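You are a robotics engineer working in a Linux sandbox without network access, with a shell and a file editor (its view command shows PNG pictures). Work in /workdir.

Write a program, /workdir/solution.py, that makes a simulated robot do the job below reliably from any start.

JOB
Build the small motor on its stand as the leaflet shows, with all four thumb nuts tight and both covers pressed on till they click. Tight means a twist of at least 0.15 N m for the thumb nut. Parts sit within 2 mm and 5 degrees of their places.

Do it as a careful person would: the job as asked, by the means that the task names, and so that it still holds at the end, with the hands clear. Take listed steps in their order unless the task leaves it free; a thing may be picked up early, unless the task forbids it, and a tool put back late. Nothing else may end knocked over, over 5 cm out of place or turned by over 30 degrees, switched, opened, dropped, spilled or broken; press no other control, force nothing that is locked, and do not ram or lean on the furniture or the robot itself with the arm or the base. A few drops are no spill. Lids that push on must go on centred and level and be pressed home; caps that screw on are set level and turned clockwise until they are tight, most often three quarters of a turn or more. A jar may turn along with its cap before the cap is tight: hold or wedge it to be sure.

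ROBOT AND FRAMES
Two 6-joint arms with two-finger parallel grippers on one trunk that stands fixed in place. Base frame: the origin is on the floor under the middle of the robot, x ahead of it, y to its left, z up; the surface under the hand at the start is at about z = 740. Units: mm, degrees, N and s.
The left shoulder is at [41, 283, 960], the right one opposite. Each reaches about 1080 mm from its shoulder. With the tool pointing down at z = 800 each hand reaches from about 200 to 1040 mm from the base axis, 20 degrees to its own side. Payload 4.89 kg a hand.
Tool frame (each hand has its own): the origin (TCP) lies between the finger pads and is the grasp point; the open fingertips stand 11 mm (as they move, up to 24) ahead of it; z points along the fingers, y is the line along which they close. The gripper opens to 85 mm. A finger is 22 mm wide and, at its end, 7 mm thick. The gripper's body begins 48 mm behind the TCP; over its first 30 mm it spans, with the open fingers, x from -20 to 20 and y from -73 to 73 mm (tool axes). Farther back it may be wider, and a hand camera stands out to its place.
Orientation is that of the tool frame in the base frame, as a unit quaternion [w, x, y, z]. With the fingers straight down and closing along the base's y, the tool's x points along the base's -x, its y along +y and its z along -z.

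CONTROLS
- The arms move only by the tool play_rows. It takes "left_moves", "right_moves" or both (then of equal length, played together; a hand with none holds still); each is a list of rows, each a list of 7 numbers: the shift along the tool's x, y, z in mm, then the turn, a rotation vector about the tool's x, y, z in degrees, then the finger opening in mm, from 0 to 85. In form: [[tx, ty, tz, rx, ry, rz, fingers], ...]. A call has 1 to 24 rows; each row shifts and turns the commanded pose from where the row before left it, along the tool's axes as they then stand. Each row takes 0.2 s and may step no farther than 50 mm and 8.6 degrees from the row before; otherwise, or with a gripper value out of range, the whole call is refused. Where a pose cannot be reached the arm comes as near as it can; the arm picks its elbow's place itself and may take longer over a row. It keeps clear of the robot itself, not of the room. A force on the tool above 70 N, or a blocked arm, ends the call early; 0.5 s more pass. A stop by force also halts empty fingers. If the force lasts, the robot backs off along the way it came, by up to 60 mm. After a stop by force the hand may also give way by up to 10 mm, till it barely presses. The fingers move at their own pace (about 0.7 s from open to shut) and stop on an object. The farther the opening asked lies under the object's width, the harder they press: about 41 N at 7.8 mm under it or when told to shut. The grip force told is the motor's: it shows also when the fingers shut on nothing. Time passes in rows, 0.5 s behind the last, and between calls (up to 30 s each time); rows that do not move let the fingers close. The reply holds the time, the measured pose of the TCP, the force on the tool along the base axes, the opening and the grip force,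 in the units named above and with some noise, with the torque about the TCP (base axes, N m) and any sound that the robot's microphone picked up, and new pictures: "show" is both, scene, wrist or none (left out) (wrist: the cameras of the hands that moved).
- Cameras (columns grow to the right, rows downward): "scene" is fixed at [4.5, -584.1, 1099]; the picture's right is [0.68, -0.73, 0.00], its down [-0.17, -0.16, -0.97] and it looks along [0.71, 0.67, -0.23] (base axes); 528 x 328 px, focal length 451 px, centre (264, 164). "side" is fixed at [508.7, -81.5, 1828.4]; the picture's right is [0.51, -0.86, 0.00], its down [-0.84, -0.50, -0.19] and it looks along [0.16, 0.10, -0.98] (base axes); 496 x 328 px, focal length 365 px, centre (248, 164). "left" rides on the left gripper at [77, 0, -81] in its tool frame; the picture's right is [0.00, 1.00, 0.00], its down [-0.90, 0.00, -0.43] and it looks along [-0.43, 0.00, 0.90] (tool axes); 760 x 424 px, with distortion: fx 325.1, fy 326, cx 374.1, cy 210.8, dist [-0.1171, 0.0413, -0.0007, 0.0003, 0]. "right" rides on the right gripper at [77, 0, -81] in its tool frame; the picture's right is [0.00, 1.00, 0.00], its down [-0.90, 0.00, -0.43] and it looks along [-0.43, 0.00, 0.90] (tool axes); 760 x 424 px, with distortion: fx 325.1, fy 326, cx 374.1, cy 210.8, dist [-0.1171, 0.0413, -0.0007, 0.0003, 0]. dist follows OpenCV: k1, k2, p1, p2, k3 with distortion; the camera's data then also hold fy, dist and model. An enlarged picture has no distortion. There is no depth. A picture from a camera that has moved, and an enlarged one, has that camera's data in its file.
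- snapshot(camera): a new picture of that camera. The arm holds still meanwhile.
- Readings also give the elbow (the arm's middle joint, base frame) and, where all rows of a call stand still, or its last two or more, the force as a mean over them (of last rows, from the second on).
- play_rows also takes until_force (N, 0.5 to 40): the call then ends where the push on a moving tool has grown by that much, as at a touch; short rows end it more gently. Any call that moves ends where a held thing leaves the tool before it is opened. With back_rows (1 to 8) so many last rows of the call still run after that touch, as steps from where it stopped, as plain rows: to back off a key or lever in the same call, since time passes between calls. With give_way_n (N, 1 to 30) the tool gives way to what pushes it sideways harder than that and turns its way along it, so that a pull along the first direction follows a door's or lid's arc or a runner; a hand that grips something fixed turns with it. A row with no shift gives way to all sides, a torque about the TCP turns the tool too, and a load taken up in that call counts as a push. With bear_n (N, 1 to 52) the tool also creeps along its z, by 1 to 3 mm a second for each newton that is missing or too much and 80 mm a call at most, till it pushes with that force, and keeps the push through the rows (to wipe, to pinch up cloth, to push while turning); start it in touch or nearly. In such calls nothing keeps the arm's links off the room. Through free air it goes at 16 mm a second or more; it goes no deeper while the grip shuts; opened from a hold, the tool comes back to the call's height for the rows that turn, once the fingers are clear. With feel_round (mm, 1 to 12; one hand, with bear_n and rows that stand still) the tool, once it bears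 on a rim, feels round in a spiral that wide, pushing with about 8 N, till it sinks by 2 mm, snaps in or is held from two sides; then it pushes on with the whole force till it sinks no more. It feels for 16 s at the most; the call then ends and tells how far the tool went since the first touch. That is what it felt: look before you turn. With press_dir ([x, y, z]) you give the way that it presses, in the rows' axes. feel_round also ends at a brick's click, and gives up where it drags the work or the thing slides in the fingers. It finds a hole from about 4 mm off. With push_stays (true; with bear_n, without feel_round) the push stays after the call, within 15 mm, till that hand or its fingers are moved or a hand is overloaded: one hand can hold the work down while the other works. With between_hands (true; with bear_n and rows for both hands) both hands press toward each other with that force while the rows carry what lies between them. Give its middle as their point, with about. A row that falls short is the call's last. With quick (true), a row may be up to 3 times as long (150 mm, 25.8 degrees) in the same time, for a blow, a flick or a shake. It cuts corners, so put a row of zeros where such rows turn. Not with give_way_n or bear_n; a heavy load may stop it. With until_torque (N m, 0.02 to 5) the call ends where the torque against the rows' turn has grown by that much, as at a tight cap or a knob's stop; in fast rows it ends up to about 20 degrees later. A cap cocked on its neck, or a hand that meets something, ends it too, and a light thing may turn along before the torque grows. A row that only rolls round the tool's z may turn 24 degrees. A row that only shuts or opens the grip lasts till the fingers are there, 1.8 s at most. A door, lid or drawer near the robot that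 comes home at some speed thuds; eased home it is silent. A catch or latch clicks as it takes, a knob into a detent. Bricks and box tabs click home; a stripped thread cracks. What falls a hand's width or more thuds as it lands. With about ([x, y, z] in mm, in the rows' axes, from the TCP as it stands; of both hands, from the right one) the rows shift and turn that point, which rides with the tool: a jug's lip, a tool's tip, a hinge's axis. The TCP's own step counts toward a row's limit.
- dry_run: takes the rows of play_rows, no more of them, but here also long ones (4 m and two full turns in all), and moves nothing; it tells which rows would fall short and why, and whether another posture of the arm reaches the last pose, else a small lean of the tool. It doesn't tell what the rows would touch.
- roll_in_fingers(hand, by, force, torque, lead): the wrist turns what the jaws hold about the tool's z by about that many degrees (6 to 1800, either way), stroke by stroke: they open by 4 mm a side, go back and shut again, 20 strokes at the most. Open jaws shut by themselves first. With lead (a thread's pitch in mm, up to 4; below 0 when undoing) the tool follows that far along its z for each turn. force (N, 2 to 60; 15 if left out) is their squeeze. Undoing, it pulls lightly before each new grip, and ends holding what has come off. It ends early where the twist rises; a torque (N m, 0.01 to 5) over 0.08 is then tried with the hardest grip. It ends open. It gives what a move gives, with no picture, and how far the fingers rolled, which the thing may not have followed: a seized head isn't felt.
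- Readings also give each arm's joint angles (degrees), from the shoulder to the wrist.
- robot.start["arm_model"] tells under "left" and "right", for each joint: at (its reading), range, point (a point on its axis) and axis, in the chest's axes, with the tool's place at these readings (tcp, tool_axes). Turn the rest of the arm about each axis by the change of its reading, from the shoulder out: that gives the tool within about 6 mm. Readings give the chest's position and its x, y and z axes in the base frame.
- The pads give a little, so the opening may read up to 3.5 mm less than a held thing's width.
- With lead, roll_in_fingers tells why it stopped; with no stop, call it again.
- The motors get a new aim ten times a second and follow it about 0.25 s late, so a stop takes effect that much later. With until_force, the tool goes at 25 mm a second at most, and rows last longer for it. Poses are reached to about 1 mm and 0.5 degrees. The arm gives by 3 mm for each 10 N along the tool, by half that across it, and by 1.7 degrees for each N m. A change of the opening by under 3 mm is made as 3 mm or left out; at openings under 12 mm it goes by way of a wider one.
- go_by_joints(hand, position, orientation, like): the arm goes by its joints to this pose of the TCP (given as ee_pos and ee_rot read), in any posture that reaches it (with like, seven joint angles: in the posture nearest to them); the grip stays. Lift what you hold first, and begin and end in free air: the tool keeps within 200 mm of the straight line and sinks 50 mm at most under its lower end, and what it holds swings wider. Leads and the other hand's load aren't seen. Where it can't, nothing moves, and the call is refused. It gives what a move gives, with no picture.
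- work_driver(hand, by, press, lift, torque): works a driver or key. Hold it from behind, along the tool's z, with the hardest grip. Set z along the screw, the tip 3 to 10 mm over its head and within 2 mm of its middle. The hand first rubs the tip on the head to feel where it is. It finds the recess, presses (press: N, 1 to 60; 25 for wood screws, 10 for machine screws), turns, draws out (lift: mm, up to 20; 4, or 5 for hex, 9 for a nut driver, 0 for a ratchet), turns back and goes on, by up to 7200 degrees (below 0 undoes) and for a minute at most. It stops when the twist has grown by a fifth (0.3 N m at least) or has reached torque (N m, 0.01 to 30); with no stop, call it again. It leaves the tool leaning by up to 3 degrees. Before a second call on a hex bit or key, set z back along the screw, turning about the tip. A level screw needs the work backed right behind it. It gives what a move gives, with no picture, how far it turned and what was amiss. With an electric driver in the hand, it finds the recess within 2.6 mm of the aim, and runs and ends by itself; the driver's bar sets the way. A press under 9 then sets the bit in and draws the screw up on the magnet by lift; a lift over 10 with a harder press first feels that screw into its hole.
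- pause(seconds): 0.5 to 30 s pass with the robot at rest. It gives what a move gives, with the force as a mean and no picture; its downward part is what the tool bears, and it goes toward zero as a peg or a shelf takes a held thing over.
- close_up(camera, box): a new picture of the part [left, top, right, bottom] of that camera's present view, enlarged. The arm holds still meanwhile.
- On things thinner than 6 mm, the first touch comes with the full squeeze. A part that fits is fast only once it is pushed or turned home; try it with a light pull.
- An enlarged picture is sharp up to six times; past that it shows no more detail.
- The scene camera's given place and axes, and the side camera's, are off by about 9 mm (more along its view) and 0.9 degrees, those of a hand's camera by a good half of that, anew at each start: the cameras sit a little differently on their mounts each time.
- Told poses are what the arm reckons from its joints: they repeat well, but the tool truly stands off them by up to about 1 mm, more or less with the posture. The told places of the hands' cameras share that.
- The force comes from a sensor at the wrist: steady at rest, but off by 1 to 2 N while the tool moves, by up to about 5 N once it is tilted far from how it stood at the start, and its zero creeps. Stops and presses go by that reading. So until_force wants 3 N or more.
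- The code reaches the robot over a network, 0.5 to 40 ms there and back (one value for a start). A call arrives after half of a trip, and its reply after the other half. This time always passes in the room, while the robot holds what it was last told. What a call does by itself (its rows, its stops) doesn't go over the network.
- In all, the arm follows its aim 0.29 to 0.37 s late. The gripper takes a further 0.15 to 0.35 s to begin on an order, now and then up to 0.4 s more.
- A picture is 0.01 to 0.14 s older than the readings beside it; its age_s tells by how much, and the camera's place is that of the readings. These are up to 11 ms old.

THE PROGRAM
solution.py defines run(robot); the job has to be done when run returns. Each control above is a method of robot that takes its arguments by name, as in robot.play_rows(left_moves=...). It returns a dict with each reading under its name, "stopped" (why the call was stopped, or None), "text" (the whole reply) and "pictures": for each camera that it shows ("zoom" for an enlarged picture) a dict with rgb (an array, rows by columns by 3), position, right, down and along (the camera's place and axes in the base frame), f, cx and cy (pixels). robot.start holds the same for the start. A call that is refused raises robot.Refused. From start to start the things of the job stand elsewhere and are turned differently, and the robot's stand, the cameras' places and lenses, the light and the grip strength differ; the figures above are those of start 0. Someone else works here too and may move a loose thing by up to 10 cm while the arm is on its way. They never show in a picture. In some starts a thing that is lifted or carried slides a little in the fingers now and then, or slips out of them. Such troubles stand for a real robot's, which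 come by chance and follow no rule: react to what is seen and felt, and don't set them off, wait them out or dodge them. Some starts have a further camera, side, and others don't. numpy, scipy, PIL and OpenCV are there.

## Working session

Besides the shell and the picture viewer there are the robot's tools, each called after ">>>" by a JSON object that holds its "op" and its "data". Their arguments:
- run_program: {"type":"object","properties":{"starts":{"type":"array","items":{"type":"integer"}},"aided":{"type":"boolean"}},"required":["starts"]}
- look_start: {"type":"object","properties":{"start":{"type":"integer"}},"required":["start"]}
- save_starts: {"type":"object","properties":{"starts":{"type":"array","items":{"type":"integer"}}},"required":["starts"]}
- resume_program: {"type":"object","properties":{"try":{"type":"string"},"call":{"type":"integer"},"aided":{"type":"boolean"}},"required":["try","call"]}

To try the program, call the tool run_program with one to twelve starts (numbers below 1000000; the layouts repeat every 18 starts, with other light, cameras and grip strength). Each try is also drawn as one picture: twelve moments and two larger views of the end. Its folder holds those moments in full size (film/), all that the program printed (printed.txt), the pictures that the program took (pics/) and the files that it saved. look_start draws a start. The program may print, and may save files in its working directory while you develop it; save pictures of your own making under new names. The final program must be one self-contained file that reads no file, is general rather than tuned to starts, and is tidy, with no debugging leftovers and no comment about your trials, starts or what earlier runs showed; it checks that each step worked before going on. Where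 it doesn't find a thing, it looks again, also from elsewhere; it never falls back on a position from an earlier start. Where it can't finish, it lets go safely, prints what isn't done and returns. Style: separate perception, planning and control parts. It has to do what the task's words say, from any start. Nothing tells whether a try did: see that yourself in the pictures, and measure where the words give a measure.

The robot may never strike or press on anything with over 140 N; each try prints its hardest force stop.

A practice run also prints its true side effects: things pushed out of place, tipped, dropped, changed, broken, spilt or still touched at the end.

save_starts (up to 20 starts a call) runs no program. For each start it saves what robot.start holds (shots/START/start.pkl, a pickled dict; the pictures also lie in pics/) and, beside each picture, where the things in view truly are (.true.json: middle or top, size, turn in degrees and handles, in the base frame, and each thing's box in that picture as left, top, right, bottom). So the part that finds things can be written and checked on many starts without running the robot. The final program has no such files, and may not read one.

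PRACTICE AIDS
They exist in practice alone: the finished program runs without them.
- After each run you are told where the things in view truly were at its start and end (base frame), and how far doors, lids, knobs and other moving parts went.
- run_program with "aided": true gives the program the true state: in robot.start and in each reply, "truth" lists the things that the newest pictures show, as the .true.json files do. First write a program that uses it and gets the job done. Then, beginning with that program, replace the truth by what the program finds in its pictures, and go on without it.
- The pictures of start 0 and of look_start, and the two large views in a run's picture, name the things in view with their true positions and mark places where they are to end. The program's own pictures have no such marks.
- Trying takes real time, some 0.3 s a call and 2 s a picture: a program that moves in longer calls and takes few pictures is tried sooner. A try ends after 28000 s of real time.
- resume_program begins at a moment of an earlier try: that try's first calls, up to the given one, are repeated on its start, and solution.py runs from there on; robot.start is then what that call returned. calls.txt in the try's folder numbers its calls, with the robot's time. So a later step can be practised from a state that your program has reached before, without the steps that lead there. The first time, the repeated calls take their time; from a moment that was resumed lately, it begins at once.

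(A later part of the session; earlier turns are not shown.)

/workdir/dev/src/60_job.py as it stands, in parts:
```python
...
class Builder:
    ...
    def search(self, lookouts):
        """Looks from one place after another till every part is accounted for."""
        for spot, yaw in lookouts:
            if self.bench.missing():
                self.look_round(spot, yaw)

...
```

View /workdir/v/m.png

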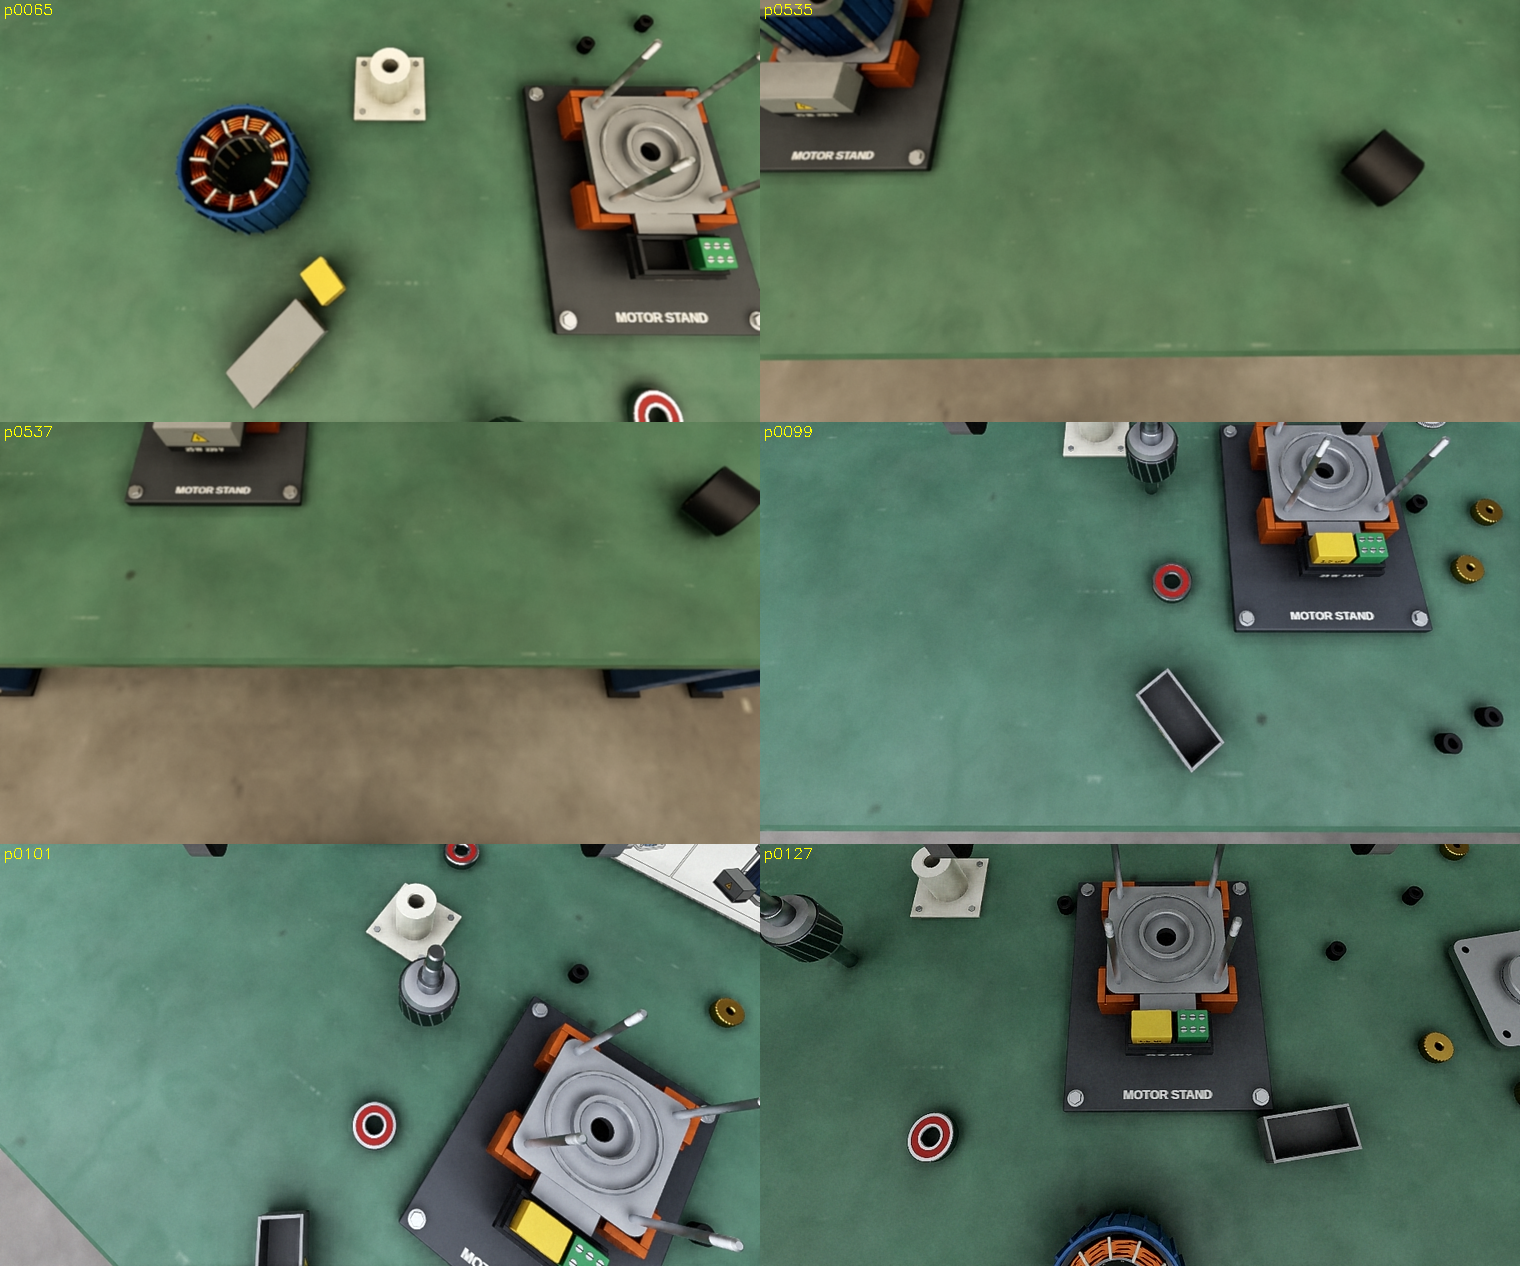

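```bash
cd /workdir/runs; grep -n -m1 "hardest at 70" 020_start2/replies.txt; n=$(grep -n -m1 "hardest at 70" 020_start2/replies.txt | cut -d: -f1); sed -n "$((n-45)),$((n+4))p" 020_start2/replies.txt | grep -E "^\[|left_(ee_pos|ft_force|width)|stop|heard" | cut -c1-250; sed -n '/^\[17[0-9]\]/,/^\[205\]/p' 020_start2/log.txt | cut -c1-200 | head -50
```

```text
1295:    stops so far: 1, the hardest at 70 N
    left_ee_pos: [727.8, 149.4, 815.3]
    left_ft_force: [-2.0, 0.3, 48.7]
    left_width: 86.6
[123] play_rows real=3.7 left_moves=1x[0.11 0.67 3.91 0.08 0.   0.  ]85.0
    left_ee_pos: [729.0, 151.3, 813.3]
    left_ft_force: [1.6, 4.7, 52.2]
    left_width: 87.0
[124] play_rows real=5.0 left_moves=1x[ 0.64  1.08  3.81 -0.05  0.    0.  ]85.0
    left_ee_pos: [731.0, 150.5, 811.0]
    left_ft_force: [-0.9, -0.4, 2.7]
    left_width: 85.4
    heard: snap
    stops so far: 1, the hardest at 70 N
    stopped in row 1 (left hand): the force on the tool passed its limit at 70 N (the readings are from after the stop); the commanded pose is now the measured one
[125] play_rows real=4.1 left_moves=3x[ -0.46  -7.83 -34.77   0.22   0.     0.  ]85.0
    left_ee_pos: [732.0, 150.9, 844.8]
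[170]  on bench <[840.67 522.35 739.58] r[0. 0. 0.]> 0.09 301
[170] TROUBLE stator it isn't where it was
[170] CHECKPOINT trouble real 706.60 cpu 31.83
[173] looked [839.19 521.43] missing () near ((stator [794. 498.] 0.90))
[173] plan stator left lean 0.00 width 82.50 <[794.01 498.49 792.04] r[0. 0. 0.]> <[750.7  149.21 836.01] r[ 0.    0.   -0.14]> 6.90
[175]  on bench <[794.03 498.29 739.58] r[0. 0. 0.]> 0.84 325
[178]  on bench <[794.13 498.13 739.58] r[0. 0. 0.]> 0.89 306
[186]  shut 83.50 [-0.5 -2.   0.3] [-0.14  0.07 -0.61]
[187]  gripped [ 0.07  0.12 -0.22  0.    0.    0.  ] 0.86 181
[189]  load [-0.07 -0.04  0.12  0.02  0.21  0.  ] 0.39 181
[189]  load, wide <[-0.38 -0.17 -3.6 ] r[-0.2   0.15  0.  ]> 0.89 188
[190]  motor [-0.13 -0.21 -0.06  0.    0.   -0.17] 0.86 353
[193]  load [ 0.08 -0.23 -0.03 -0.03 -0.04  0.  ] 0.29 188
[193]  load, wide <[-0.43  0.04 -5.44] r[0.06 0.36 0.  ]> 0.88 204
[194]  motor [-0.11 -0.03 -0.27  0.    0.   -0.09] 0.78 251
[194] CHECKPOINT over stator real 799.90 cpu 34.06
[201]  above [-0.06 -0.59  5.52] [-0.5 -0.3 -6.7]
[202]    stage 0.00 [-0.16 -0.09  0.32] [ 1.5 -0.6 -6.2]
[202]    stage 3.00 [-0.16 -0.09  0.32] [ 1.5 -0.6 -6.2]
[203]    touch 4.00 [ 0.04 -0.09  0.12] [ 0.6 -0.6 -4.5]
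[206]  motor [-0.16 -0.1  -0.    0.    0.   -0.03] 0.84 423
[207]  seated [-0.36  0.25 -0.59] 0.00 0.85 325
[207] CHECKPOINT done stator real 869.34 cpu 34.40
[207] plan rotor left lean 0.00 width 10.00 <[603.87 514.14 881.5 ] r[0. 0. 0.]> <[750.7  149.21 895.47] r[ 0.    0.   -0.14]> 4.88
[209]  on bench <[603.2  513.72 739.58] r[0. 0. 0.]> 0.78 483
[211]  on bench <[603.31 513.81 739.58] r[0. 0. 0.]> 0.78 483
[213]  shut 10.10 [ 0.3 -0.6  0.3] [-0.32 -0.01  0.94]
[214]  gripped [-0.21  0.46  0.3   0.    0.    0.  ] 0.66 450
[216]  load [ 0.    0.14  0.05  0.19 -0.03  0.  ] 0.67 454
[217]  motor [-0.15 -0.    0.23  0.    0.    0.  ] 0.85 400
[220]  load [ 0.   -0.09 -0.04 -0.06  0.08  0.  ] 0.64 452
[221]  motor [-0.37 -0.01 -0.16  0.    0.   -0.05] 0.82 360
[221] CHECKPOINT over rotor real 945.06 cpu 35.64
[224]  above [ 0.24 -0.22 43.7 ] [-0.4 -1.2 -4.5]
[225]    stage 39.00 [ 0.04 -0.72 39.1 ] [-0.5 -1.  -4. ]
[226]    stage 3.00 [ 0.64 -0.32  3.4 ] [-0.3 -0.3 -3.9]
[227]    touch 4.00 [ 0.34 -0.12 -0.8 ] [ 0.  -0.8 -2.8]
[230]  motor [ 0.05 -0.03 -0.    0.    0.   -0.05] 0.90 260
[231]  seated [ 0.04 -0.18 -0.72] 0.00 0.76 410
[231] CHECKPOINT done rotor real 1015.27 cpu 36.09
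[231] plan bearing left lean 0.00 width 32.00 <[819.34 266.03 765.53] r[  0.   0. -75.]> <[750.7  149.21 873.81] r[ 0.    0.   -0.14]> 10.53
[233]  on bench <[819.2  265.03 739.58] r[  0.   0. -75.]> 0.79 343
[236]  on bench <[819.2  264.93 739.58] r[  0.   0. -75.]> 0.95 343
[238]  shut 32.00 [-0.5 -1.1  0.1] [ 0.05 -0.07  0.19]
[239]  gripped [-0.19 -0.    0.12  0.    0.    0.  ] 0.88 299
[241]  load [ 0.03 -0.   -0.09  0.   -0.11  0.  ] 0.92 300
[242]  motor [-0.18 -0.14 -0.17  0.    0.   -0.04] 0.91 239
[244]  load [ 0.04 -0.01 -0.09  0.01 -0.09  0.  ] 0.92 300
[245]  motor [-0.09 -0.09 -0.28  0.    0.   -0.03] 0.89 228
[245] CHECKPOINT over bearing real 1088.74 cpu 37.88
```

```bash
cd /workdir/runs; python - <<'E'
import re,glob,collections
rows=collections.defaultdict(list)
for s in (0,2,4,5,6,7,8,9,12,14,15,16):
    cur=None
    for l in open(f'020_start{s}/log.txt'):
        m=re.search(r'plan (.*?) (left|right) lean (\S+) .* (\S+)$',l)
        if m: cur=dict(k=m[1],side=m[2][0],lean=float(m[3]),cost=float(m[4]),s=s,touch=0,above=0,mot=[],seat=[]); rows[m[1]].append(cur)
        if cur is None: continue
        if ' above ' in l: cur['above']+=1
        if 'touch' in l: cur['touch']+=1
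        m=re.search(r'motor \[.*\] (\S+) (\d+)',l)
        if m: cur['mot'].append(float(m[1]))
        m=re.search(r'seated \[(.*?)\] (\S+) (\S+) (\d+)',l)
        if m: v=list(map(float,m[1].split())); cur['seat'].append(f"{v[2]:.1f}/{m[3]}")
        if 'set down' in l: cur['seat'].append('relay')
for k,v in rows.items():
    print('==',k)
    print(' | '.join(f"{c['s']}{c['side']}{c['lean']:.0f} a{c['above']} m{min(c['mot'],default=0):.1f} {','.join(c['seat'])}" for c in v))
E
```

```text
== terminal block
0l0 a1 m0.6 0.9/0.84 | 2l0 a1 m0.7 0.7/0.85 | 4l0 a1 m0.7 0.1/0.85 | 5l0 a1 m0.6 1.1/0.85 | 6l0 a1 m0.6 1.8/0.86 | 7l0 a1 m0.7 1.6/0.85 | 8l0 a2 m0.7 0.9/0.77 | 9l0 a1 m0.7 1.1/0.87 | 12l0 a1 m0.6 0.3/0.85 | 14l0 a1 m0.6 2.0/0.85 | 15l0 a1 m0.6 0.5/0.84 | 16l0 a1 m0.7 2.8/0.86
== capacitor
0l0 a0 m0.0  | 2l0 a1 m0.7 0.5/0.85 | 4l0 a1 m0.8 0.7/0.96 | 5l4 a0 m0.0 relay | 5l0 a1 m0.7 1.0/0.96 | 6l0 a1 m0.8 0.1/0.81 | 7l0 a1 m0.7 1.0/0.85 | 8l0 a1 m0.8 0.6/0.97 | 9l0 a0 m0.0 relay | 9l0 a1 m0.8 0.7/0.96 | 12l0 a1 m0.8 0.7/0.95 | 14l0 a1 m0.7 -0.9/0.72 | 15l0 a2 m0.7 0.8/0.81 | 16l0 a5 m0.8 1.3/0.90
== terminal box lid
0l0 a1 m0.7 1.4/0.99,-0.3/0.93 | 2l0 a1 m0.7 -0.6/0.29,-0.5/0.96 | 4l0 a1 m0.7 -0.1/0.70,-0.9/0.85 | 5l0 a1 m0.0 1.9/0.96,-0.1/0.93 | 6l0 a1 m0.0 0.9/0.53,0.0/0.91 | 7l0 a1 m0.0 0.3/0.84,-0.4/0.98 | 8l0 a1 m0.0 -0.3/0.84,-0.0/0.91 | 9l0 a1 m0.0 1.8/0.77,-0.0/0.82 | 12l0 a0 m0.0  | 14l0 a1 m0.0 1.1/0.38,-0.1/0.83 | 15l0 a1 m0.0 1.7/0.88,-0.3/0.90 | 16l0 a0 m0.0 
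== bearing
0l4 a1 m0.8 -1.1/0.91 | 0l0 a1 m0.8 -0.3/0.93 | 2l4 a1 m0.8 -1.1/0.92 | 2l0 a1 m0.9 0.1/0.93 | 4l8 a1 m0.8 -0.3/0.89 | 4l30 a1 m0.8 0.4/0.95 | 5l4 a1 m0.8 -1.0/0.92 | 5l0 a1 m0.8 -0.1/0.98 | 6l4 a1 m0.8 -0.9/0.88 | 6l0 a1 m0.8 -0.6/0.94 | 7l4 a1 m0.8 -0.4/0.88 | 7l0 a1 m0.9 -0.1/0.93 | 8l4 a0 m0.0  | 8l8 a1 m0.8 -0.7/0.92 | 8l36 a1 m0.8 0.3/0.91 | 9l4 a1 m0.9 -0.6/0.91 | 9l0 a1 m0.9 -0.1/0.94 | 12l4 a1 m0.8 -1.0/0.92 | 12l14 a1 m0.8 0.8/0.95 | 14l4 a1 m0.8 -0.8/0.88 | 14l0 a1 m0.8 -0.2/0.98 | 15l4 a1 m0.8 -1.1/0.92 | 15l22 a1 m0.8 0.0/0.91 | 16l4 a1 m0.9 -1.2/0.89 | 16l22 a1 m0.8 0.9/0.93
== stator
0l0 a1 m0.7 -1.1/0.87 | 2l0 a0 m0.0  | 2l0 a1 m0.8 -0.6/0.85 | 4l4 a1 m0.8 -0.4/0.89 | 5l0 a1 m0.8 -0.8/0.86 | 6l0 a1 m0.8 -1.1/0.86 | 7l0 a1 m0.8 -0.8/0.85 | 8l0 a1 m0.8 -0.5/0.86 | 9l0 a1 m0.8 -0.4/0.89 | 12l22 a1 m0.8 -0.1/0.88 | 14l0 a0 m0.0  | 14l0 a1 m0.7 -1.1/0.85 | 15l4 a1 m0.8 -0.8/0.87 | 16l0 a1 m0.8 -0.4/0.87
== rotor
0l0 a1 m0.8 -0.9/0.78 | 2l0 a1 m0.8 -0.7/0.76 | 4l8 a1 m0.7 -0.1/0.74 | 5l0 a1 m0.9 -0.5/0.78 | 6l22 a1 m0.8 -0.3/0.75 | 7l0 a1 m0.8 -0.5/0.73 | 8l22 a1 m0.8 -0.4/0.82 | 9l0 a1 m0.8 -0.8/0.81 | 12l0 a1 m0.8 -0.7/0.77 | 14l0 a1 m0.8 -1.0/0.70 | 15l8 a1 m0.8 -0.4/0.76 | 16l4 a1 m0.8 -0.3/0.78
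== rear end shield
0r0 a0 m0.0  | 0r4 a1 m0.6 0.0/0.56 | 2l0 a1 m0.7 0.0/0.54 | 4r4 a1 m0.7 0.2/0.53 | 5r4 a1 m0.7 0.2/0.59 | 6r36 a1 m0.7 0.1/0.59 | 7l0 a1 m0.7 -0.3/0.59 | 8r14 a0 m0.0  | 8r14 a0 m0.0  | 8r14 a1 m0.6 0.5/0.64 | 9r8 a1 m0.7 0.1/0.63 | 12l0 a1 m0.6 -0.1/0.53 | 14r4 a1 m0.7 -0.0/0.56 | 15r4 a1 m0.6 -0.0/0.62 | 16r8 a1 m0.6 1.0/0.63
== spacer sleeve
0l0 a1 m0.5 0.5/0.88 | 0r0 a1 m0.6 0.7/0.87 | 0l0 a1 m0.6 0.5/0.88 | 0l4 a1 m0.7 0.4/0.87 | 2l0 a1 m0.7 -0.6/0.84 | 2r0 a1 m0.7 0.6/0.89 | 2r4 a1 m0.6 -0.7/0.79 | 2r14 a1 m0.7 0.5/0.90 | 4l4 a1 m0.6 0.7/0.86 | 4r0 a1 m0.7 0.6/0.88 | 4r4 a1 m0.6 -0.4/0.87 | 4r0 a1 m0.7 0.4/0.89 | 5l0 a1 m0.7 0.5/0.87 | 5l0 a1 m0.7 0.9/0.87 | 5r22 a1 m0.7 0.4/0.91 | 5l8 a2 m0.8 0.8/0.90 | 6l0 a1 m0.6 0.6/0.90 | 6l0 a1 m0.7 0.6/0.87 | 6l4 a1 m0.7 -0.6/0.82 | 6l14 a1 m0.8 0.3/0.87 | 7l0 a1 m0.6 0.5/0.87 | 7r0 a1 m0.7 1.6/0.87 | 7l0 a1 m0.7 0.6/0.87 | 7r14 a1 m0.8 0.8/0.85 | 8l0 a1 m0.6 -0.2/0.87 | 8l0 a1 m0.6 0.4/0.87 | 8l4 a1 m0.6 0.5/0.87 | 8r22 a2 m0.6 -0.1/0.87 | 9l0 a1 m0.7 0.7/0.87 | 9r0 a1 m0.7 0.4/0.88 | 9l0 a1 m0.6 0.1/0.83 | 9l22 a1 m0.8 0.2/0.90 | 12l0 a1 m0.6 0.4/0.85 | 12l0 a1 m0.7 0.2/0.85 | 12l4 a1 m0.6 0.4/0.87 | 12l8 a1 m0.8 -0.7/0.80 | 14l0 a1 m0.6 0.1/0.91 | 14r0 a1 m0.7 0.4/0.85 | 14l0 a1 m0.6 -0.2/0.87 | 14l8 a1 m0.8 -0.1/0.86 | 15l4 a1 m0.6 0.4/0.90 | 15r0 a1 m0.7 0.3/0.87 | 15r4 a1 m0.6 0.2/0.89 | 15l4 a1 m0.7 0.1/0.86 | 16l14 a1 m0.6 1.1/0.90 | 16r0 a1 m0.7 1.4/0.85 | 16r30 a1 m0.6 -0.3/0.87 | 16l30 a1 m0.7 1.5/0.87
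== thumb nut
0l0 a1 m0.6 4.6/0.86 | 0r0 a1 m0.7 5.1/0.89 | 0l0 a1 m0.6 4.5/0.85 | 0l0 a1 m0.8 5.2/0.84 | 2l0 a1 m0.7 4.5/0.88 | 2l0 a1 m0.8 5.1/0.79 | 2l0 a0 m0.0  | 2l0 a1 m0.7 4.7/0.83 | 4l4 a1 m0.6 4.7/0.89 | 4r0 a1 m0.7 4.9/0.75 | 4r4 a1 m0.6 4.9/0.88 | 4l0 a1 m0.8 5.0/0.84 | 5l0 a1 m0.7 4.4/0.88 | 5l0 a1 m0.8 5.3/0.89 | 5l0 a1 m0.7 4.8/0.85 | 5r4 a1 m0.8 5.1/0.84 | 6l0 a1 m0.7 4.6/0.86 | 6l0 a1 m0.7 5.6/0.89 | 6l0 a1 m0.6 4.8/0.90 | 6l4 a1 m0.7 5.4/0.89 | 7l0 a1 m0.7 4.7/0.84 | 7l0 a1 m0.8 5.2/0.86 | 7l0 a1 m0.7 4.2/0.82 | 7r0 a1 m0.8 5.8/0.84 | 8l0 a0 m0.0  | 8l0 a1 m0.7 4.3/0.78 | 8r4 a1 m0.7 5.1/0.68 | 8r14 a0 m0.0  | 8r36 a0 m0.0  | 8r36 a2 m0.3 6.0/0.40 | 9l0 a1 m0.7 5.0/0.87 | 9r0 a1 m0.7 5.1/0.83 | 9r8 a1 m0.6 5.1/0.84 | 9r22 a1 m0.6 4.7/0.85 | 12l0 a1 m0.7 4.6/0.83 | 12l0 a1 m0.8 5.0/0.86 | 12l8 a1 m0.6 4.7/0.85 | 12l22 a1 m0.6 4.8/0.92 | 14l0 a0 m0.0  | 14l0 a1 m0.7 4.3/0.83 | 14l0 a1 m0.7 5.0/0.83 | 14l0 a1 m0.7 4.3/0.81 | 14l0 a1 m0.8 4.8/0.87 | 15r14 a1 m0.6 5.0/0.85 | 15r0 a1 m0.8 5.0/0.79 | 15r4 a1 m0.7 4.6/0.86 | 15r22 a1 m0.6 4.8/0.96 | 16l8 a1 m0.6 5.6/0.88 | 16r0 a1 m0.8 6.3/0.86 | 16l8 a1 m0.6 5.1/0.79 | 16r8 a1 m0.6 6.5/0.82
== encoder wheel
0r0 a1 m0.6 -0.6/0.90 | 2l0 a1 m0.7 0.1/0.95 | 4r0 a1 m0.7 0.2/0.89 | 5l4 a1 m0.7 0.0/0.91 | 6l0 a1 m0.7 -0.1/0.95 | 7l0 a1 m0.7 0.1/0.89 | 8r14 a1 m0.6 1.9/0.94 | 9l0 a1 m0.7 0.2/0.95 | 12l14 a0 m0.0  | 12l14 a1 m0.7 0.6/0.91 | 14l0 a1 m0.7 -0.1/0.90 | 15r0 a1 m0.7 -0.3/0.93 | 16r8 a1 m0.7 -0.4/0.91
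== encoder cover
0l0 a0 m0.0  | 2r4 a1 m0.7 0.7/0.85,-0.2/0.85 | 4r0 a2 m0.7 1.6/0.85,0.1/0.87 | 5l0 a1 m0.8 1.3/0.84,-0.2/0.91 | 6l14 a1 m0.7 1.1/0.92,-0.2/0.87 | 7l0 a2 m0.8 1.2/0.86,0.1/0.91 | 8l0 a1 m0.5 0.9/0.88,-0.0/0.92 | 9l0 a2 m0.7 1.4/0.91,0.6/0.87 | 12l30 a1 m0.7 1.3/0.86,0.1/0.91 | 14l0 a1 m0.7 1.2/0.83,-0.1/0.89 | 15r4 a1 m0.7 0.8/0.87,-0.2/0.91 | 16r22 a1 m0.7 1.9/0.91,0.3/0.90
```

```bash
cd /workdir/runs; for s in 0 2 4 5 6 7 8 9 14 15; do echo "== $s"; awk '/plan terminal box lid/{f=1} /done terminal box lid/{f=0} f' 020_start$s/log.txt | grep -E "press|shield|plan|touch|stage" | sed -e 's/Fit(values=array//' -e 's/, pose.*//' | cut -c1-150 | tail -9; done; echo; awk '/plan capacitor/{f=1} /done capacitor/{f=0} f' 020_start16/log.txt | cut -c1-150
```

```text
== 0
[109]    stage 7.50 [-0.27 -0.11  7.98] [0.6 0.8 1.2]
[110]    touch 3.00 [-0.27 -0.11  8.08] [0.7 0.3 0.5]
[116]  shield ([-0.37,  0.41, -0.17,  0.06,  0.03,  0.02]), support=0.8753315649867374, count=754
[119]    press [-0.6  0.1  1.2] [ 0.   -0.03  0.03] [725.3  100.12 812.53] 0
[120]    press [-1.7  0.8  7. ] [-0.01 -0.05  0.02] [725.7   99.92 811.93] 0
[121]    press [-3.3  0.8 16.3] [0.09 0.36 0.  ] [725.9   99.92 811.53] 0
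[122]    press [-2.4  1.1 21.1] [ 0.09  0.19 -0.05] [725.9  100.02 810.83] 1
[123]  pressed to [ 0.87 -0.19 -1.86]
[125]  shield ([-0.37,  0.33, -0.27,  0.06,  0.03, -0.01]), support=0.8821192052980132, count=755
== 2
[118]    press [ 0.1 -0.8 19.3] [-0.01  0.53 -0.01] [727.   148.76 816.76] 0
[119]    press [-1.6 -0.2 27.5] [ 0.02  0.75 -0.02] [727.3  148.86 816.56] 0
[120]    press [-1.7 -1.1 35.5] [-0.02  0.9  -0.03] [727.5  148.86 816.36] 0
[121]    press [-1.7  1.2 43.4] [-0.01  1.1  -0.04] [727.9  148.86 816.36] 0
[122]    press [-2.1  0.9 48.4] [ 0.07  1.19 -0.05] [728.4  148.76 815.66] 0
[123]    press [ 1.5  5.3 51.9] [-0.4   1.25 -0.08] [729.6  150.66 813.66] 0
[124]    press [-1.   0.2  2.4] [ 0.05 -0.09 -0.03] [731.6  149.86 811.36] 1
[125]  pressed to [ 6.19  0.58 -1.52]
[127]  shield ([-0.7 , -0.46,  0.2 ,  0.03,  0.02, -0.1 ]), support=0.9070680628272252, count=764
== 4
[106]    stage 7.50 [-0.12  0.14  7.46] [-0.8 -0.1  1.1]
[107]    touch 3.00 [-0.12  0.14  7.46] [-0.7  0.   1.4]
[113]  shield ([-0.17,  0.02, -0.99,  0.14,  0.02, -0.24]), support=0.8986842105263158, count=760
[116]    press [-0.1  0.2  1.7] [-0.01 -0.02 -0.01] [823.69   1.06 813.24] 0
[117]    press [-1.5  0.6  7.9] [ 0.04  0.03 -0.01] [824.09   1.16 812.74] 0
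[118]    press [ 0.1 -0.1 14.2] [ 0.1   0.38 -0.07] [823.89   1.26 812.54] 0
[119]    press [ 0.6  2.  18.7] [ 0.18  0.27 -0.12] [824.49   1.46 811.74] 1
[120]  pressed to [ 1.13  0.58 -2.11]
[122]  shield ([ 0.29, -0.45,  0.25,  0.1 , -0.09, -0.3 ]), support=0.8908122503328895, count=751
== 5
[120]    touch 3.00 [0.52 0.44 5.85] [ 0.4 -0.3 -0.5]
[126]  shield ([-0.72,  0.45, -0.36,  0.12, -0.08, -0.  ]), support=0.9050802139037433, count=748
[129]    press [-1.   0.3  1.4] [-0.01 -0.12  0.02] [775.04 100.88 812.94] 0
[130]    press [ 1.6 -0.7  7.7] [-0.02 -0.05 -0.01] [774.84 101.08 812.54] 0
[131]    press [-1.   0.6 14.9] [-0.02  0.42 -0.1 ] [775.34 101.08 812.04] 0
[132]    press [ 0.4  0.  21.1] [-0.02  0.54 -0.1 ] [775.44 101.08 811.94] 0
[133]    press [-1.2  0.4 28.5] [-0.06  0.57 -0.2 ] [775.94 100.98 811.44] 1
[134]  pressed to [ 1.47  0.49 -1.69]
[136]  shield ([-0.64,  0.64, -0.53,  0.13, -0.08,  0.2 ]), support=0.8934753661784287, count=751
== 6
[111]  shield ([-0.3 ,  0.08, -0.18,  0.09,  0.06,  0.1 ]), support=0.9156785243741765, count=759
[114]    press [-1.1 -0.3  1. ] [ 0.06 -0.1  -0.01] [826.33 199.79 812.32] 0
[115]    press [0.7 0.2 7. ] [-0.04 -0.1  -0.02] [826.73 199.79 812.02] 0
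[116]    press [-0.1  0.4 14.8] [-0.03  0.33  0.02] [826.73 199.79 811.82] 0
[117]    press [-0.2  0.5 20.9] [ 0.    0.43 -0.02] [827.03 199.69 811.52] 0
[118]    press [-0.9  1.  27.5] [-0.04  0.55 -0.01] [827.83 199.99 811.02] 0
[119]    press [-4.6  1.4 36.4] [0.02 0.67 0.  ] [827.83 199.89 810.62] 1
[120]  pressed to [ 2.22  0.05 -1.67]
[122]  shield ([-0.16, -0.26, -0.11,  0.06,  0.07,  0.03]), support=0.9101717305151915, count=757
== 7
[108]    touch 3.00 [-0.54  0.05  6.32] [-0.4  0.   1.4]
[114]  shield ([-0.61,  0.45, -0.06,  0.16,  0.02,  0.05]), support=0.9246031746031746, count=756
[117]    press [-1.6  0.2  1.4] [-0.01 -0.15  0.01] [727.02 150.33 813.4 ] 0
[118]    press [-0.3 -0.7  7.7] [ 0.02 -0.07 -0.01] [726.82 150.43 813.1 ] 0
[119]    press [-1.4  0.4 16.3] [-0.02  0.25 -0.01] [726.92 150.13 813.  ] 0
[120]    press [-2.4  0.7 24. ] [ 0.    0.42 -0.03] [727.52 150.43 812.3 ] 0
[121]    press [-3.3  1.2 30.7] [-0.07  0.68  0.02] [727.02 150.43 812.  ] 1
[122]  pressed to [ 0.48 -0.03 -1.26]
[124]  shield ([-0.31,  0.35, -0.32,  0.14,  0.07,  0.01]), support=0.9165562913907285, count=755
== 8
[119]    touch 3.00 [-0.02 -0.08  7.09] [-0.7  0.8  0.9]
[125]  shield ([-1.02,  0.45, -0.09, -0.02, -0.  , -0.23]), support=0.9036939313984169, count=758
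[128]    press [-1.   0.5  1. ] [-0.06 -0.04  0.02] [826.04 100.69 812.8 ] 0
[129]    press [1.1 0.4 8.1] [-0.05 -0.08  0.  ] [825.74 100.69 812.4 ] 0
[130]    press [ 0.1  0.3 15.2] [-0.01  0.24  0.02] [825.34 100.69 812.2 ] 0
[131]    press [ 0.1 -0.4 21.7] [0.1  0.32 0.02] [826.74 100.59 811.3 ] 0
[132]    press [-1.8  0.4 27.7] [ 0.07  0.71 -0.05] [826.34 100.79 811.2 ] 1
[133]  pressed to [ 0.88 -0.29 -1.61]
[135]  shield ([-1.33,  0.2 , -0.08,  0.01,  0.05, -0.19]), support=0.9142480211081794, count=758
== 9
[125]    stage 7.50 [0.52 0.06 7.16] [0.1 0.4 0.6]
[126]    stage 4.50 [0.42 0.16 3.96] [-0.3  0.2  0.6]
[132]  shield ([-0.65,  0.04,  0.22, -0.09,  0.03, -0.07]), support=0.9245033112582781, count=755
[135]    press [-1.5  0.1  1.6] [ 0.01 -0.15  0.02] [776.1   99.6  812.89] 0
[136]    press [0.8 0.1 8.1] [ 0.05  0.03 -0.02] [775.6   99.6  812.39] 0
[137]    press [-1.8  0.8 15.6] [0.06 0.23 0.01] [776.7   99.6  811.79] 0
[138]    press [-1.2  1.1 22.5] [ 0.06  0.33 -0.02] [776.5   99.6  811.29] 1
[139]  pressed to [ 0.7   0.02 -1.21]
[141]  shield ([-0.53, -0.01, -0.2 , -0.11,  0.05, -0.02]), support=0.9176626826029216, count=753
== 14
[108]    press [ 0.6  2.6 10.7] [ 0.    0.36 -0.07] [724.59 151.48 817.13] 0
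[109]    press [-0.1  2.7 19.1] [ 0.01  0.54 -0.03] [725.29 151.18 816.93] 0
[110]    press [ 0.1  1.  27.4] [0.06 0.67 0.  ] [725.89 150.98 816.63] 0
[111]    press [-1.3  1.7 35.5] [0.04 0.96 0.01] [726.29 150.98 816.33] 0
[112]    press [-0.7  0.2 41.2] [0.05 1.01 0.04] [726.49 151.08 816.33] 0
[113]    press [-1.1  0.4 49.2] [0.1  1.27 0.07] [726.99 150.98 815.73] 0
[114]    press [ 4.1  0.  45.1] [0.05 0.72 0.03] [728.69 150.68 810.33] 1
[115]  pressed to [ 4.19  0.11 -2.67]
[117]  shield ([-0.55,  0.13,  0.42, -0.03,  0.01, -0.02]), support=0.896414342629482, count=753
== 15
[122]    touch 3.00 [-0.22 -0.47  7.82] [ 1.4 -0.3  1.2]
[128]  shield ([-0.52,  0.43, -0.09, -0.16,  0.07,  0.15]), support=0.9128137384412153, count=757
[131]    press [-0.5  0.2  1.1] [0.02 0.   0.  ] [826.74   0.6  813.7 ] 0
[132]    press [ 1.7 -1.5  7.2] [ 0.07 -0.07  0.  ] [826.54   0.7  813.3 ] 0
[133]    press [ 0.5 -0.7 14.5] [ 0.12  0.31 -0.06] [826.64   0.8  812.8 ] 0
[134]    press [ 0.9 -1.4 19.1] [ 0.22  0.35 -0.12] [827.04   0.8  812.4 ] 0
[135]    press [ 0.1 -2.2 27. ] [0.35 0.59 0.02] [827.04   0.8  812.2 ] 1
[136]  pressed to [ 1.46 -0.58 -1.45]
[138]  shield ([-0.19,  0.23, -0.07, -0.1 ,  0.04,  0.11]), support=0.8646112600536193, count=746

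[54] plan capacitor left lean 0.00 width 18.00 <[683.29 332.43 778.39] r[ 0.    0.   -3.52]> <[778.75  60.4  820.1 ] r[  0.     0.   -89.98]> 17.16
[56]  on bench <[683.34 332.3  739.31] r[ 0.   0.  -3.9]> 0.96 140
[59]  on bench <[683.17 332.59 739.31] r[ 0.    0.   -3.75]> 0.99 158
[61]  shut 17.90 [-1.2 -0.5  1.1] [ 0.2   0.63 -0.27]
[62]  gripped [ 0.1   0.03 -0.06  0.    0.   -0.6 ] 0.81 109
[64]  load [-0.19  0.08 -0.05  0.03 -0.02 -0.1 ] 0.73 104
[65]  motor [-0.44  0.45 -0.05  0.    0.   -0.03] 0.86 752
[68]  load [-0.17  0.08 -0.06  0.03  0.01 -0.08] 0.64 103
[68]  load, wide <[-0.67 -0.05  1.68] r[-0.01  0.38 -0.22]> 0.79 110
[69]  motor [-0.3   0.06 -0.23  0.    0.   -0.04] 0.82 528
[69] CHECKPOINT over capacitor real 288.94 cpu 26.01
[70]  above [ 0.15 -0.07 15.13] [-1.  -0.2  0.1]
[71]    touch 3.00 [ 0.25 -0.07 13.53] [-0.6  0.3 -0.2]
[72]    touch 5.00 [ 0.25  0.13 13.43] [-0.5  0.2 -0.2]
[75]  load [ 0.02 -0.04 -0.02  0.   -0.01  0.21] 0.82 110
[75]  load, wide <[ 0.17 -0.01 -0.39] r[-0.02  0.11 -0.08]> 0.76 113
[76]  motor [-0.3   0.04 -0.35  0.    0.   -0.03] 0.83 528
[76] CHECKPOINT over capacitor real 311.14 cpu 26.45
[78]  above [ 0.24 -0.14 13.83] [-1.1 -0.2  0.7]
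[79]    touch 3.00 [ 0.34 -0.04 12.83] [-0.7  0.1  0.8]
[80]    touch 5.00 [ 0.34  0.06 12.83] [-0.5  0.1  0.5]
[83]  load [ 0.02 -0.03 -0.02  0.   -0.    0.18] 0.83 110
[83]  load, wide <[ 1.44  0.06 -3.16] r[ 0.05  1.04 -0.33]> 0.88 113
[84]  motor [-0.21  0.05 -0.4   0.    0.   -0.01] 0.82 527
[84] CHECKPOINT over capacitor real 334.95 cpu 26.89
[88]  above [-0.13  0.26 14.6 ] [-0.9 -0.3 -0.7]
[89]    touch 3.00 [ 0.17 -0.54 14.1 ] [-0.8  0.6 -0.1]
[90]    touch 5.00 [ 0.17 -0.54 14.  ] [-0.7  0.3  0.2]
[93]  load [ 0.02 -0.04 -0.02 -0.   -0.01  0.24] 0.81 110
[93]  load, wide <[ 0.14 -0.02 -0.32] r[-0.01  0.08 -0.12]> 0.78 113
[94]  motor [-0.06  0.13 -0.33  0.    0.   -0.03] 0.82 520
[94] CHECKPOINT over capacitor real 360.48 cpu 27.34
[96]  above [-0.24  0.03 15.69] [-0.8 -0.7  0.2]
[97]    touch 3.00 [ 0.26 -0.17 13.29] [0.3 0.9 0.7]
[98]    touch 5.00 [ 0.16  0.13 12.79] [-0.7 -0.1 -0.5]
[101]  load [ 0.02 -0.04 -0.03 -0.02 -0.    0.22] 0.83 110
[101]  load, wide <[ 0.16 -0.01 -0.38] r[-0.01  0.11 -0.11]> 0.78 113
[102]  motor [-0.46 -0.19 -0.33  0.    0.    0.07] 0.81 529
[102] CHECKPOINT over capacitor real 382.91 cpu 27.80
[109]  above [ 0.09  0.31 14.64] [-0.7 -0.4 -0.8]
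[110]    stage 9.30 [ 0.19  0.31 10.14] [-1.1 -0.3 -0.4]
[111]    stage 4.50 [0.29 0.21 4.44] [-0.8 -0.2 -0.7]
[112]    touch 3.00 [0.09 0.21 2.14] [-0.8  0.1  1. ]
[115]  motor [-0.48  0.06 -1.13  0.    0.    0.06] 0.83 738
[116]  seated [0.1  0.18 1.31] -0.06 0.90 126
```

```bash
cd /workdir/runs; for s in 2 4 5 6 7 8 9 12 14 15 16; do echo "== $s" $(awk '/plan encoder cover/{f=1} f' 020_start$s/log.txt | grep -E "  press " | tail -2 | cut -c1-150); done;  awk '/plan encoder cover/{f=1} f' 020_start7/log.txt | cut -c1-150; awk '/plan terminal block/{f=1} /done terminal block/{f=0} f' 020_start16/log.txt | cut -c1-150; awk '/plan terminal block/{f=1} /done capacitor/{f=0} f' 020_start15/log.txt | cut -c1-150
```

```text
== 2 [578] press [-0.4 0.5 13.3] [-0.15 0.05 0.01] [749.71 149.03 917.92] 0 [579] press [-1.8 -1.7 18.7] [-0.1 0.11 0.02] [749.61 148.83 916.82] 1
== 4 [521] press [-0.5 -0.7 12.7] [ 0.05 0.05 -0.02] [850.7 0.83 918.91] 0 [522] press [-1.8 -1.2 17.6] [ 0.04 0.13 -0.01] [850.6 0.83 917.61] 1
== 5 [538] press [-4.2 0.3 19.5] [ 0.11 0.05 -0.02] [799.84 100.17 916.83] 0 [539] press [-3.2 1.4 25.1] [ 0.09 0.08 -0.02] [799.44 100.47 915.83] 1
== 6 [536] press [-2.2 0.3 14.4] [0.07 0.09 0.02] [851.16 198.74 916.57] 0 [537] press [-1.5 0.1 17.4] [0.05 0.09 0.01] [850.46 199.34 915.57] 1
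== 7 [544] press [-0.2 0.8 15.3] [-0.08 0.12 -0.01] [751.9 150.57 917.4 ] 0 [545] press [-3. -0.2 20.3] [-0.07 0.16 0.01] [752. 150.77 916.5 ] 1
== 8 [653] press [-2.5 -0.3 20.2] [0.01 0.19 0.02] [850.62 101.35 916.42] 0 [654] press [-2. 0.3 23.9] [0.13 0.17 0.01] [850.12 101.45 915.52] 1
== 9 [558] press [-2.1 0.7 13.9] [ 0.03 0.12 -0.01] [802.13 98.88 916.83] 0 [559] press [-4.5 1.7 19.9] [ 0.06 0.14 -0.02] [801.83 99.08 915.93] 1
== 12 [530] press [-2. -1. 21.7] [ 0.05 0.11 -0.01] [850.27 199.72 917.26] 0 [531] press [-1.7 0.5 25.6] [0.07 0.18 0.01] [849.67 199.92 915.86] 1
== 14 [539] press [0.2 1.9 7.3] [0.09 0.06 0.01] [750.09 150.33 917.31] 0 [540] press [-2.3 1.9 13.5] [-0.02 0.17 0.01] [750.39 150.53 916.41] 1
== 15 [534] press [-0.9 -0.8 6.5] [ 0.11 -0.09 0. ] [850.45 -0.89 918.05] 0 [535] press [-0.8 -0.2 11.6] [-0.02 -0.03 -0.01] [850.55 -0.99 916.85] 1
== 16 [584] press [-1.6 0.4 12.8] [ 0.06 0.01 -0.01] [850.59 47.72 916.8 ] 0 [585] press [-2.2 0.3 19.4] [ 0.13 0.06 -0.01] [850.49 48.12 915.7 ] 1
[495] plan encoder cover left lean 0.00 width 46.90 <[ 685.91 -195.14  778.63] r[0. 0. 0.]> <[751.83 150.49 897.09] r[0.   0.   0.06]> 7.73
[497]  on bench <[ 687.03 -194.41  739.96] r[0. 0. 0.]> 0.91 316
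[500]  on bench <[ 686.78 -193.88  739.96] r[0. 0. 0.]> 0.80 316
[502]  shut 47.20 [-0.2 -0.3  1.8] [ 0.   -0.59  0.99]
[503]  gripped [-0.21 -0.05  0.08  0.    0.    0.  ] 0.79 202
[505]  load [-0.   -0.01 -0.06  0.05 -0.13  0.  ] 0.84 202
[506]  motor [-0.09  0.25 -0.24  0.    0.    0.11] 0.75 370
[508]  load [ 0.01  0.   -0.05  0.05 -0.12  0.  ] 0.86 202
[509]  motor [-0.07  0.29 -0.38  0.    0.    0.14] 0.81 334
[509] CHECKPOINT over encoder cover real 2209.18 cpu 86.78
[516]  above [ 0.03 -0.46 15.11] [-0.1  0.3  0.9]
[517]    stage 9.50 [ 0.13 -0.46  9.71] [-1.   0.3  3. ]
[518]    touch 4.00 [ 0.13 -0.46  9.61] [-1.1  0.1  0.3]
[519]    stage 5.50 [-0.07 -0.36  5.51] [-0.3  0.9  1.5]
[520]    stage -2.50 [-0.27 -0.36  1.31] [-2.5  0.6  7.1]
[523]  load [-0.01  0.   -0.13  0.02  0.17  0.  ] 0.85 202
[523]  load, wide <[-0.06 -0.01  0.03] r[-0.02  0.25  0.  ]> 0.84 200
[524]  motor [-0.09  0.29 -0.27  0.    0.    0.07] 0.77 331
[524] CHECKPOINT over encoder cover real 2284.28 cpu 87.96
[531]  above [-0.56  0.61 14.24] [-0.2 -0.1  0.4]
[532]    stage 9.50 [-0.26  0.21 10.34] [-1.1  0.   1.5]
[533]    stage 5.50 [-0.36  0.11  4.74] [-0.8  1.   0.9]
[534]    touch 4.00 [-0.26 -0.09  1.64] [-0.7  0.6  2.5]
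[537]  motor [ 0.06  0.22 -0.15  0.    0.    0.18] 0.83 323
[538]  seated [-0.47  0.02  1.22] 0.00 0.86 316
[540]  motor [ 0.    0.49 -0.14  0.    0.    0.18] 0.80 337
[542]    press [0.6 0.6 1.2] [-0.08  0.09  0.  ] [751.8  150.57 917.9 ] 0
[543]    press [-0.1  0.9  7.5] [-0.09  0.13  0.  ] [752.   150.47 917.7 ] 0
[544]    press [-0.2  0.8 15.3] [-0.08  0.12 -0.01] [751.9  150.57 917.4 ] 0
[545]    press [-3.  -0.2 20.3] [-0.07  0.16  0.01] [752.   150.77 916.5 ] 1
[546]  pressed to 0.44
[548]  motor [-0.12  0.31 -0.26  0.    0.    0.19] 0.88 295
[549]  seated [-0.24  0.13  0.05] 0.00 0.91 247
[549] CHECKPOINT done encoder cover real 2452.79 cpu 90.85
[550] END real 2462.89 cpu 90.86
[31] plan terminal block left lean 0.00 width 20.00 <[779.59 202.14 778.12] r[ -0.     0.   -40.18]> <[778.76  34.6  819.83] r[0.   0.   0.02]> 16.90
[33]  on bench <[778.81 202.48 739.31] r[ 0.    0.   51.18]> 0.74 227
[36]  on bench <[779.19 202.34 739.31] r[ 0.    0.   51.16]> 0.89 230
[38]  shut 20.00 [-0.5  0.1  0.6] [0.06 0.29 0.17]
[39]  gripped [-0.01 -0.02  0.07  0.    0.   -0.66] 0.85 178
[41]  load [-0.02 -0.09  0.03 -0.06  0.07  0.02] 0.78 177
[42]  motor [0.09 0.21 0.09 0.   0.   0.04] 0.68 473
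[45]  load [ 0.05 -0.12 -0.04 -0.01  0.09 -0.02] 0.76 180
[46]  motor [-0.19 -0.03 -0.03  0.    0.    0.01] 0.93 27
[46] CHECKPOINT over terminal block real 214.31 cpu 23.67
[47]  above [-0.06  0.11 15.05] [-0.4 -0.1  1.2]
[48]    stage 9.30 [0.24 0.21 9.75] [-0.7 -0.4  0.2]
[49]    stage 4.50 [0.34 0.01 4.05] [-0.7 -0.2  0.3]
[50]    stage 1.50 [0.34 0.01 1.85] [-0.8  0.2  0. ]
[53]  motor [-0.39  0.16 -0.56  0.    0.   -0.  ] 0.81 575
[54]  seated [-0.1  -0.51  2.8 ] -0.15 0.86 198
[31] plan terminal block left lean 0.00 width 20.00 <[801.84 289.07 778.12] r[-0.    0.   30.04]> <[778.82 -14.53 819.45] r[0.   0.   0.09]> 16.76
[33]  on bench <[802.03 288.91 738.93] r[  0.     0.   120.25]> 0.80 215
[36]  on bench <[801.8  289.35 738.93] r[  0.     0.   120.24]> 0.89 228
[38]  shut 20.10 [0.9 0.2 0.3] [ 0.04 -0.61 -0.05]
[39]  gripped [-0.21 -0.02  0.05  0.    0.    0.06] 0.75 166
[41]  load [-0.05 -0.06  0.02  0.01  0.06 -0.2 ] 0.60 166
[41]  load, wide <[-0.09 -1.09 -2.32] r[1.63 0.03 0.24]> 0.81 166
[42]  motor [-0.3   0.07 -0.24  0.    0.    0.09] 0.57 438
[45]  load [ 0.08 -0.03 -0.04  0.05  0.15 -0.06] 0.76 169
[46]  motor [-0.31  0.13 -0.04  0.    0.    0.01] 0.92 25
[46] CHECKPOINT over terminal block real 220.02 cpu 22.86
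[53]  above [ 0.36  0.11 14.63] [-0.2 -0.1 -0.6]
[54]    stage 9.30 [0.46 0.21 9.93] [ 1.2 -0.4  1.1]
[55]    touch 3.00 [0.96 0.01 9.03] [ 2.   0.5 -0.6]
[56]    stage 4.50 [ 1.06 -0.59  5.43] [3.1 1.1 0.9]
[57]    stage 1.50 [ 1.16 -0.49  1.33] [3.2 1.5 1.5]
[60]  motor [-0.33  0.1   0.02  0.    0.    0.07] 0.78 586
[61]  seated [-0.3  -0.22  0.54] 0.03 0.84 194
[61] CHECKPOINT done terminal block real 264.65 cpu 23.24
[61] plan capacitor left lean 0.00 width 18.00 <[733.1  178.48 778.39] r[  0.     0.   -51.15]> <[778.78  11.27 819.72] r[  0.     0.   -89.91]> 19.38
[63]  on bench <[732.69 178.64 738.93] r[  0.     0.   128.29]> 0.93 135
[66]  on bench <[732.42 178.93 738.93] r[  0.     0.   128.38]> 0.93 157
[68]  shut 17.90 [0.8 0.2 0.5] [ 0.14 -0.02  0.17]
[69]  gripped [ 0.03  0.06 -0.07  0.    0.   -0.24] 0.61 112
[71]  load [-0.11  0.12 -0.01  0.06 -0.19 -0.39] 0.82 108
[72]  motor [-0.15  0.43  0.03  0.    0.    0.02] 0.82 750
[75]  load [-0.07  0.11  0.01  0.05 -0.24 -0.26] 0.75 111
[76]  motor [ 0.12  0.59 -0.25  0.    0.   -0.05] 0.75 523
[76] CHECKPOINT over capacitor real 317.39 cpu 25.24
[83]  above [-0.13 -0.45 14.58] [ 0.  -0.1  0.6]
[84]    touch 3.00 [ 0.77 -0.35 11.78] [1.  0.7 1.1]
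[85]    stage 9.30 [ 0.67 -0.35 11.78] [-0.2  1.   4.7]
[86]    touch 5.00 [ 0.57 -0.15 11.68] [0.  0.9 1. ]
[89]  load [-0.06  0.12  0.02  0.04 -0.25 -0.29] 0.73 110
[89]  load, wide <[0.22 0.02 1.08] r[0.04 0.92 0.12]> 0.74 112
[90]  motor [-0.02  0.75 -0.37  0.    0.   -0.05] 0.72 508
[90] CHECKPOINT over capacitor real 356.68 cpu 25.68
[92]  above [ 0.14 -0.22 14.16] [0.6 0.3 0.5]
[93]    stage 9.30 [ 0.34 -0.12  9.86] [ 0.8 -0.5  0.5]
[94]    stage 4.50 [ 0.24 -0.22  4.86] [ 0.9  0.3 -0.3]
[95]    stage 1.50 [ 0.14 -0.32  0.86] [0.6 0.1 0.2]
[98]  motor [-0.1   0.26 -0.07  0.    0.    0.17] 0.84 734
[99]  seated [0.06 0.07 0.78] -0.79 0.81 123
```

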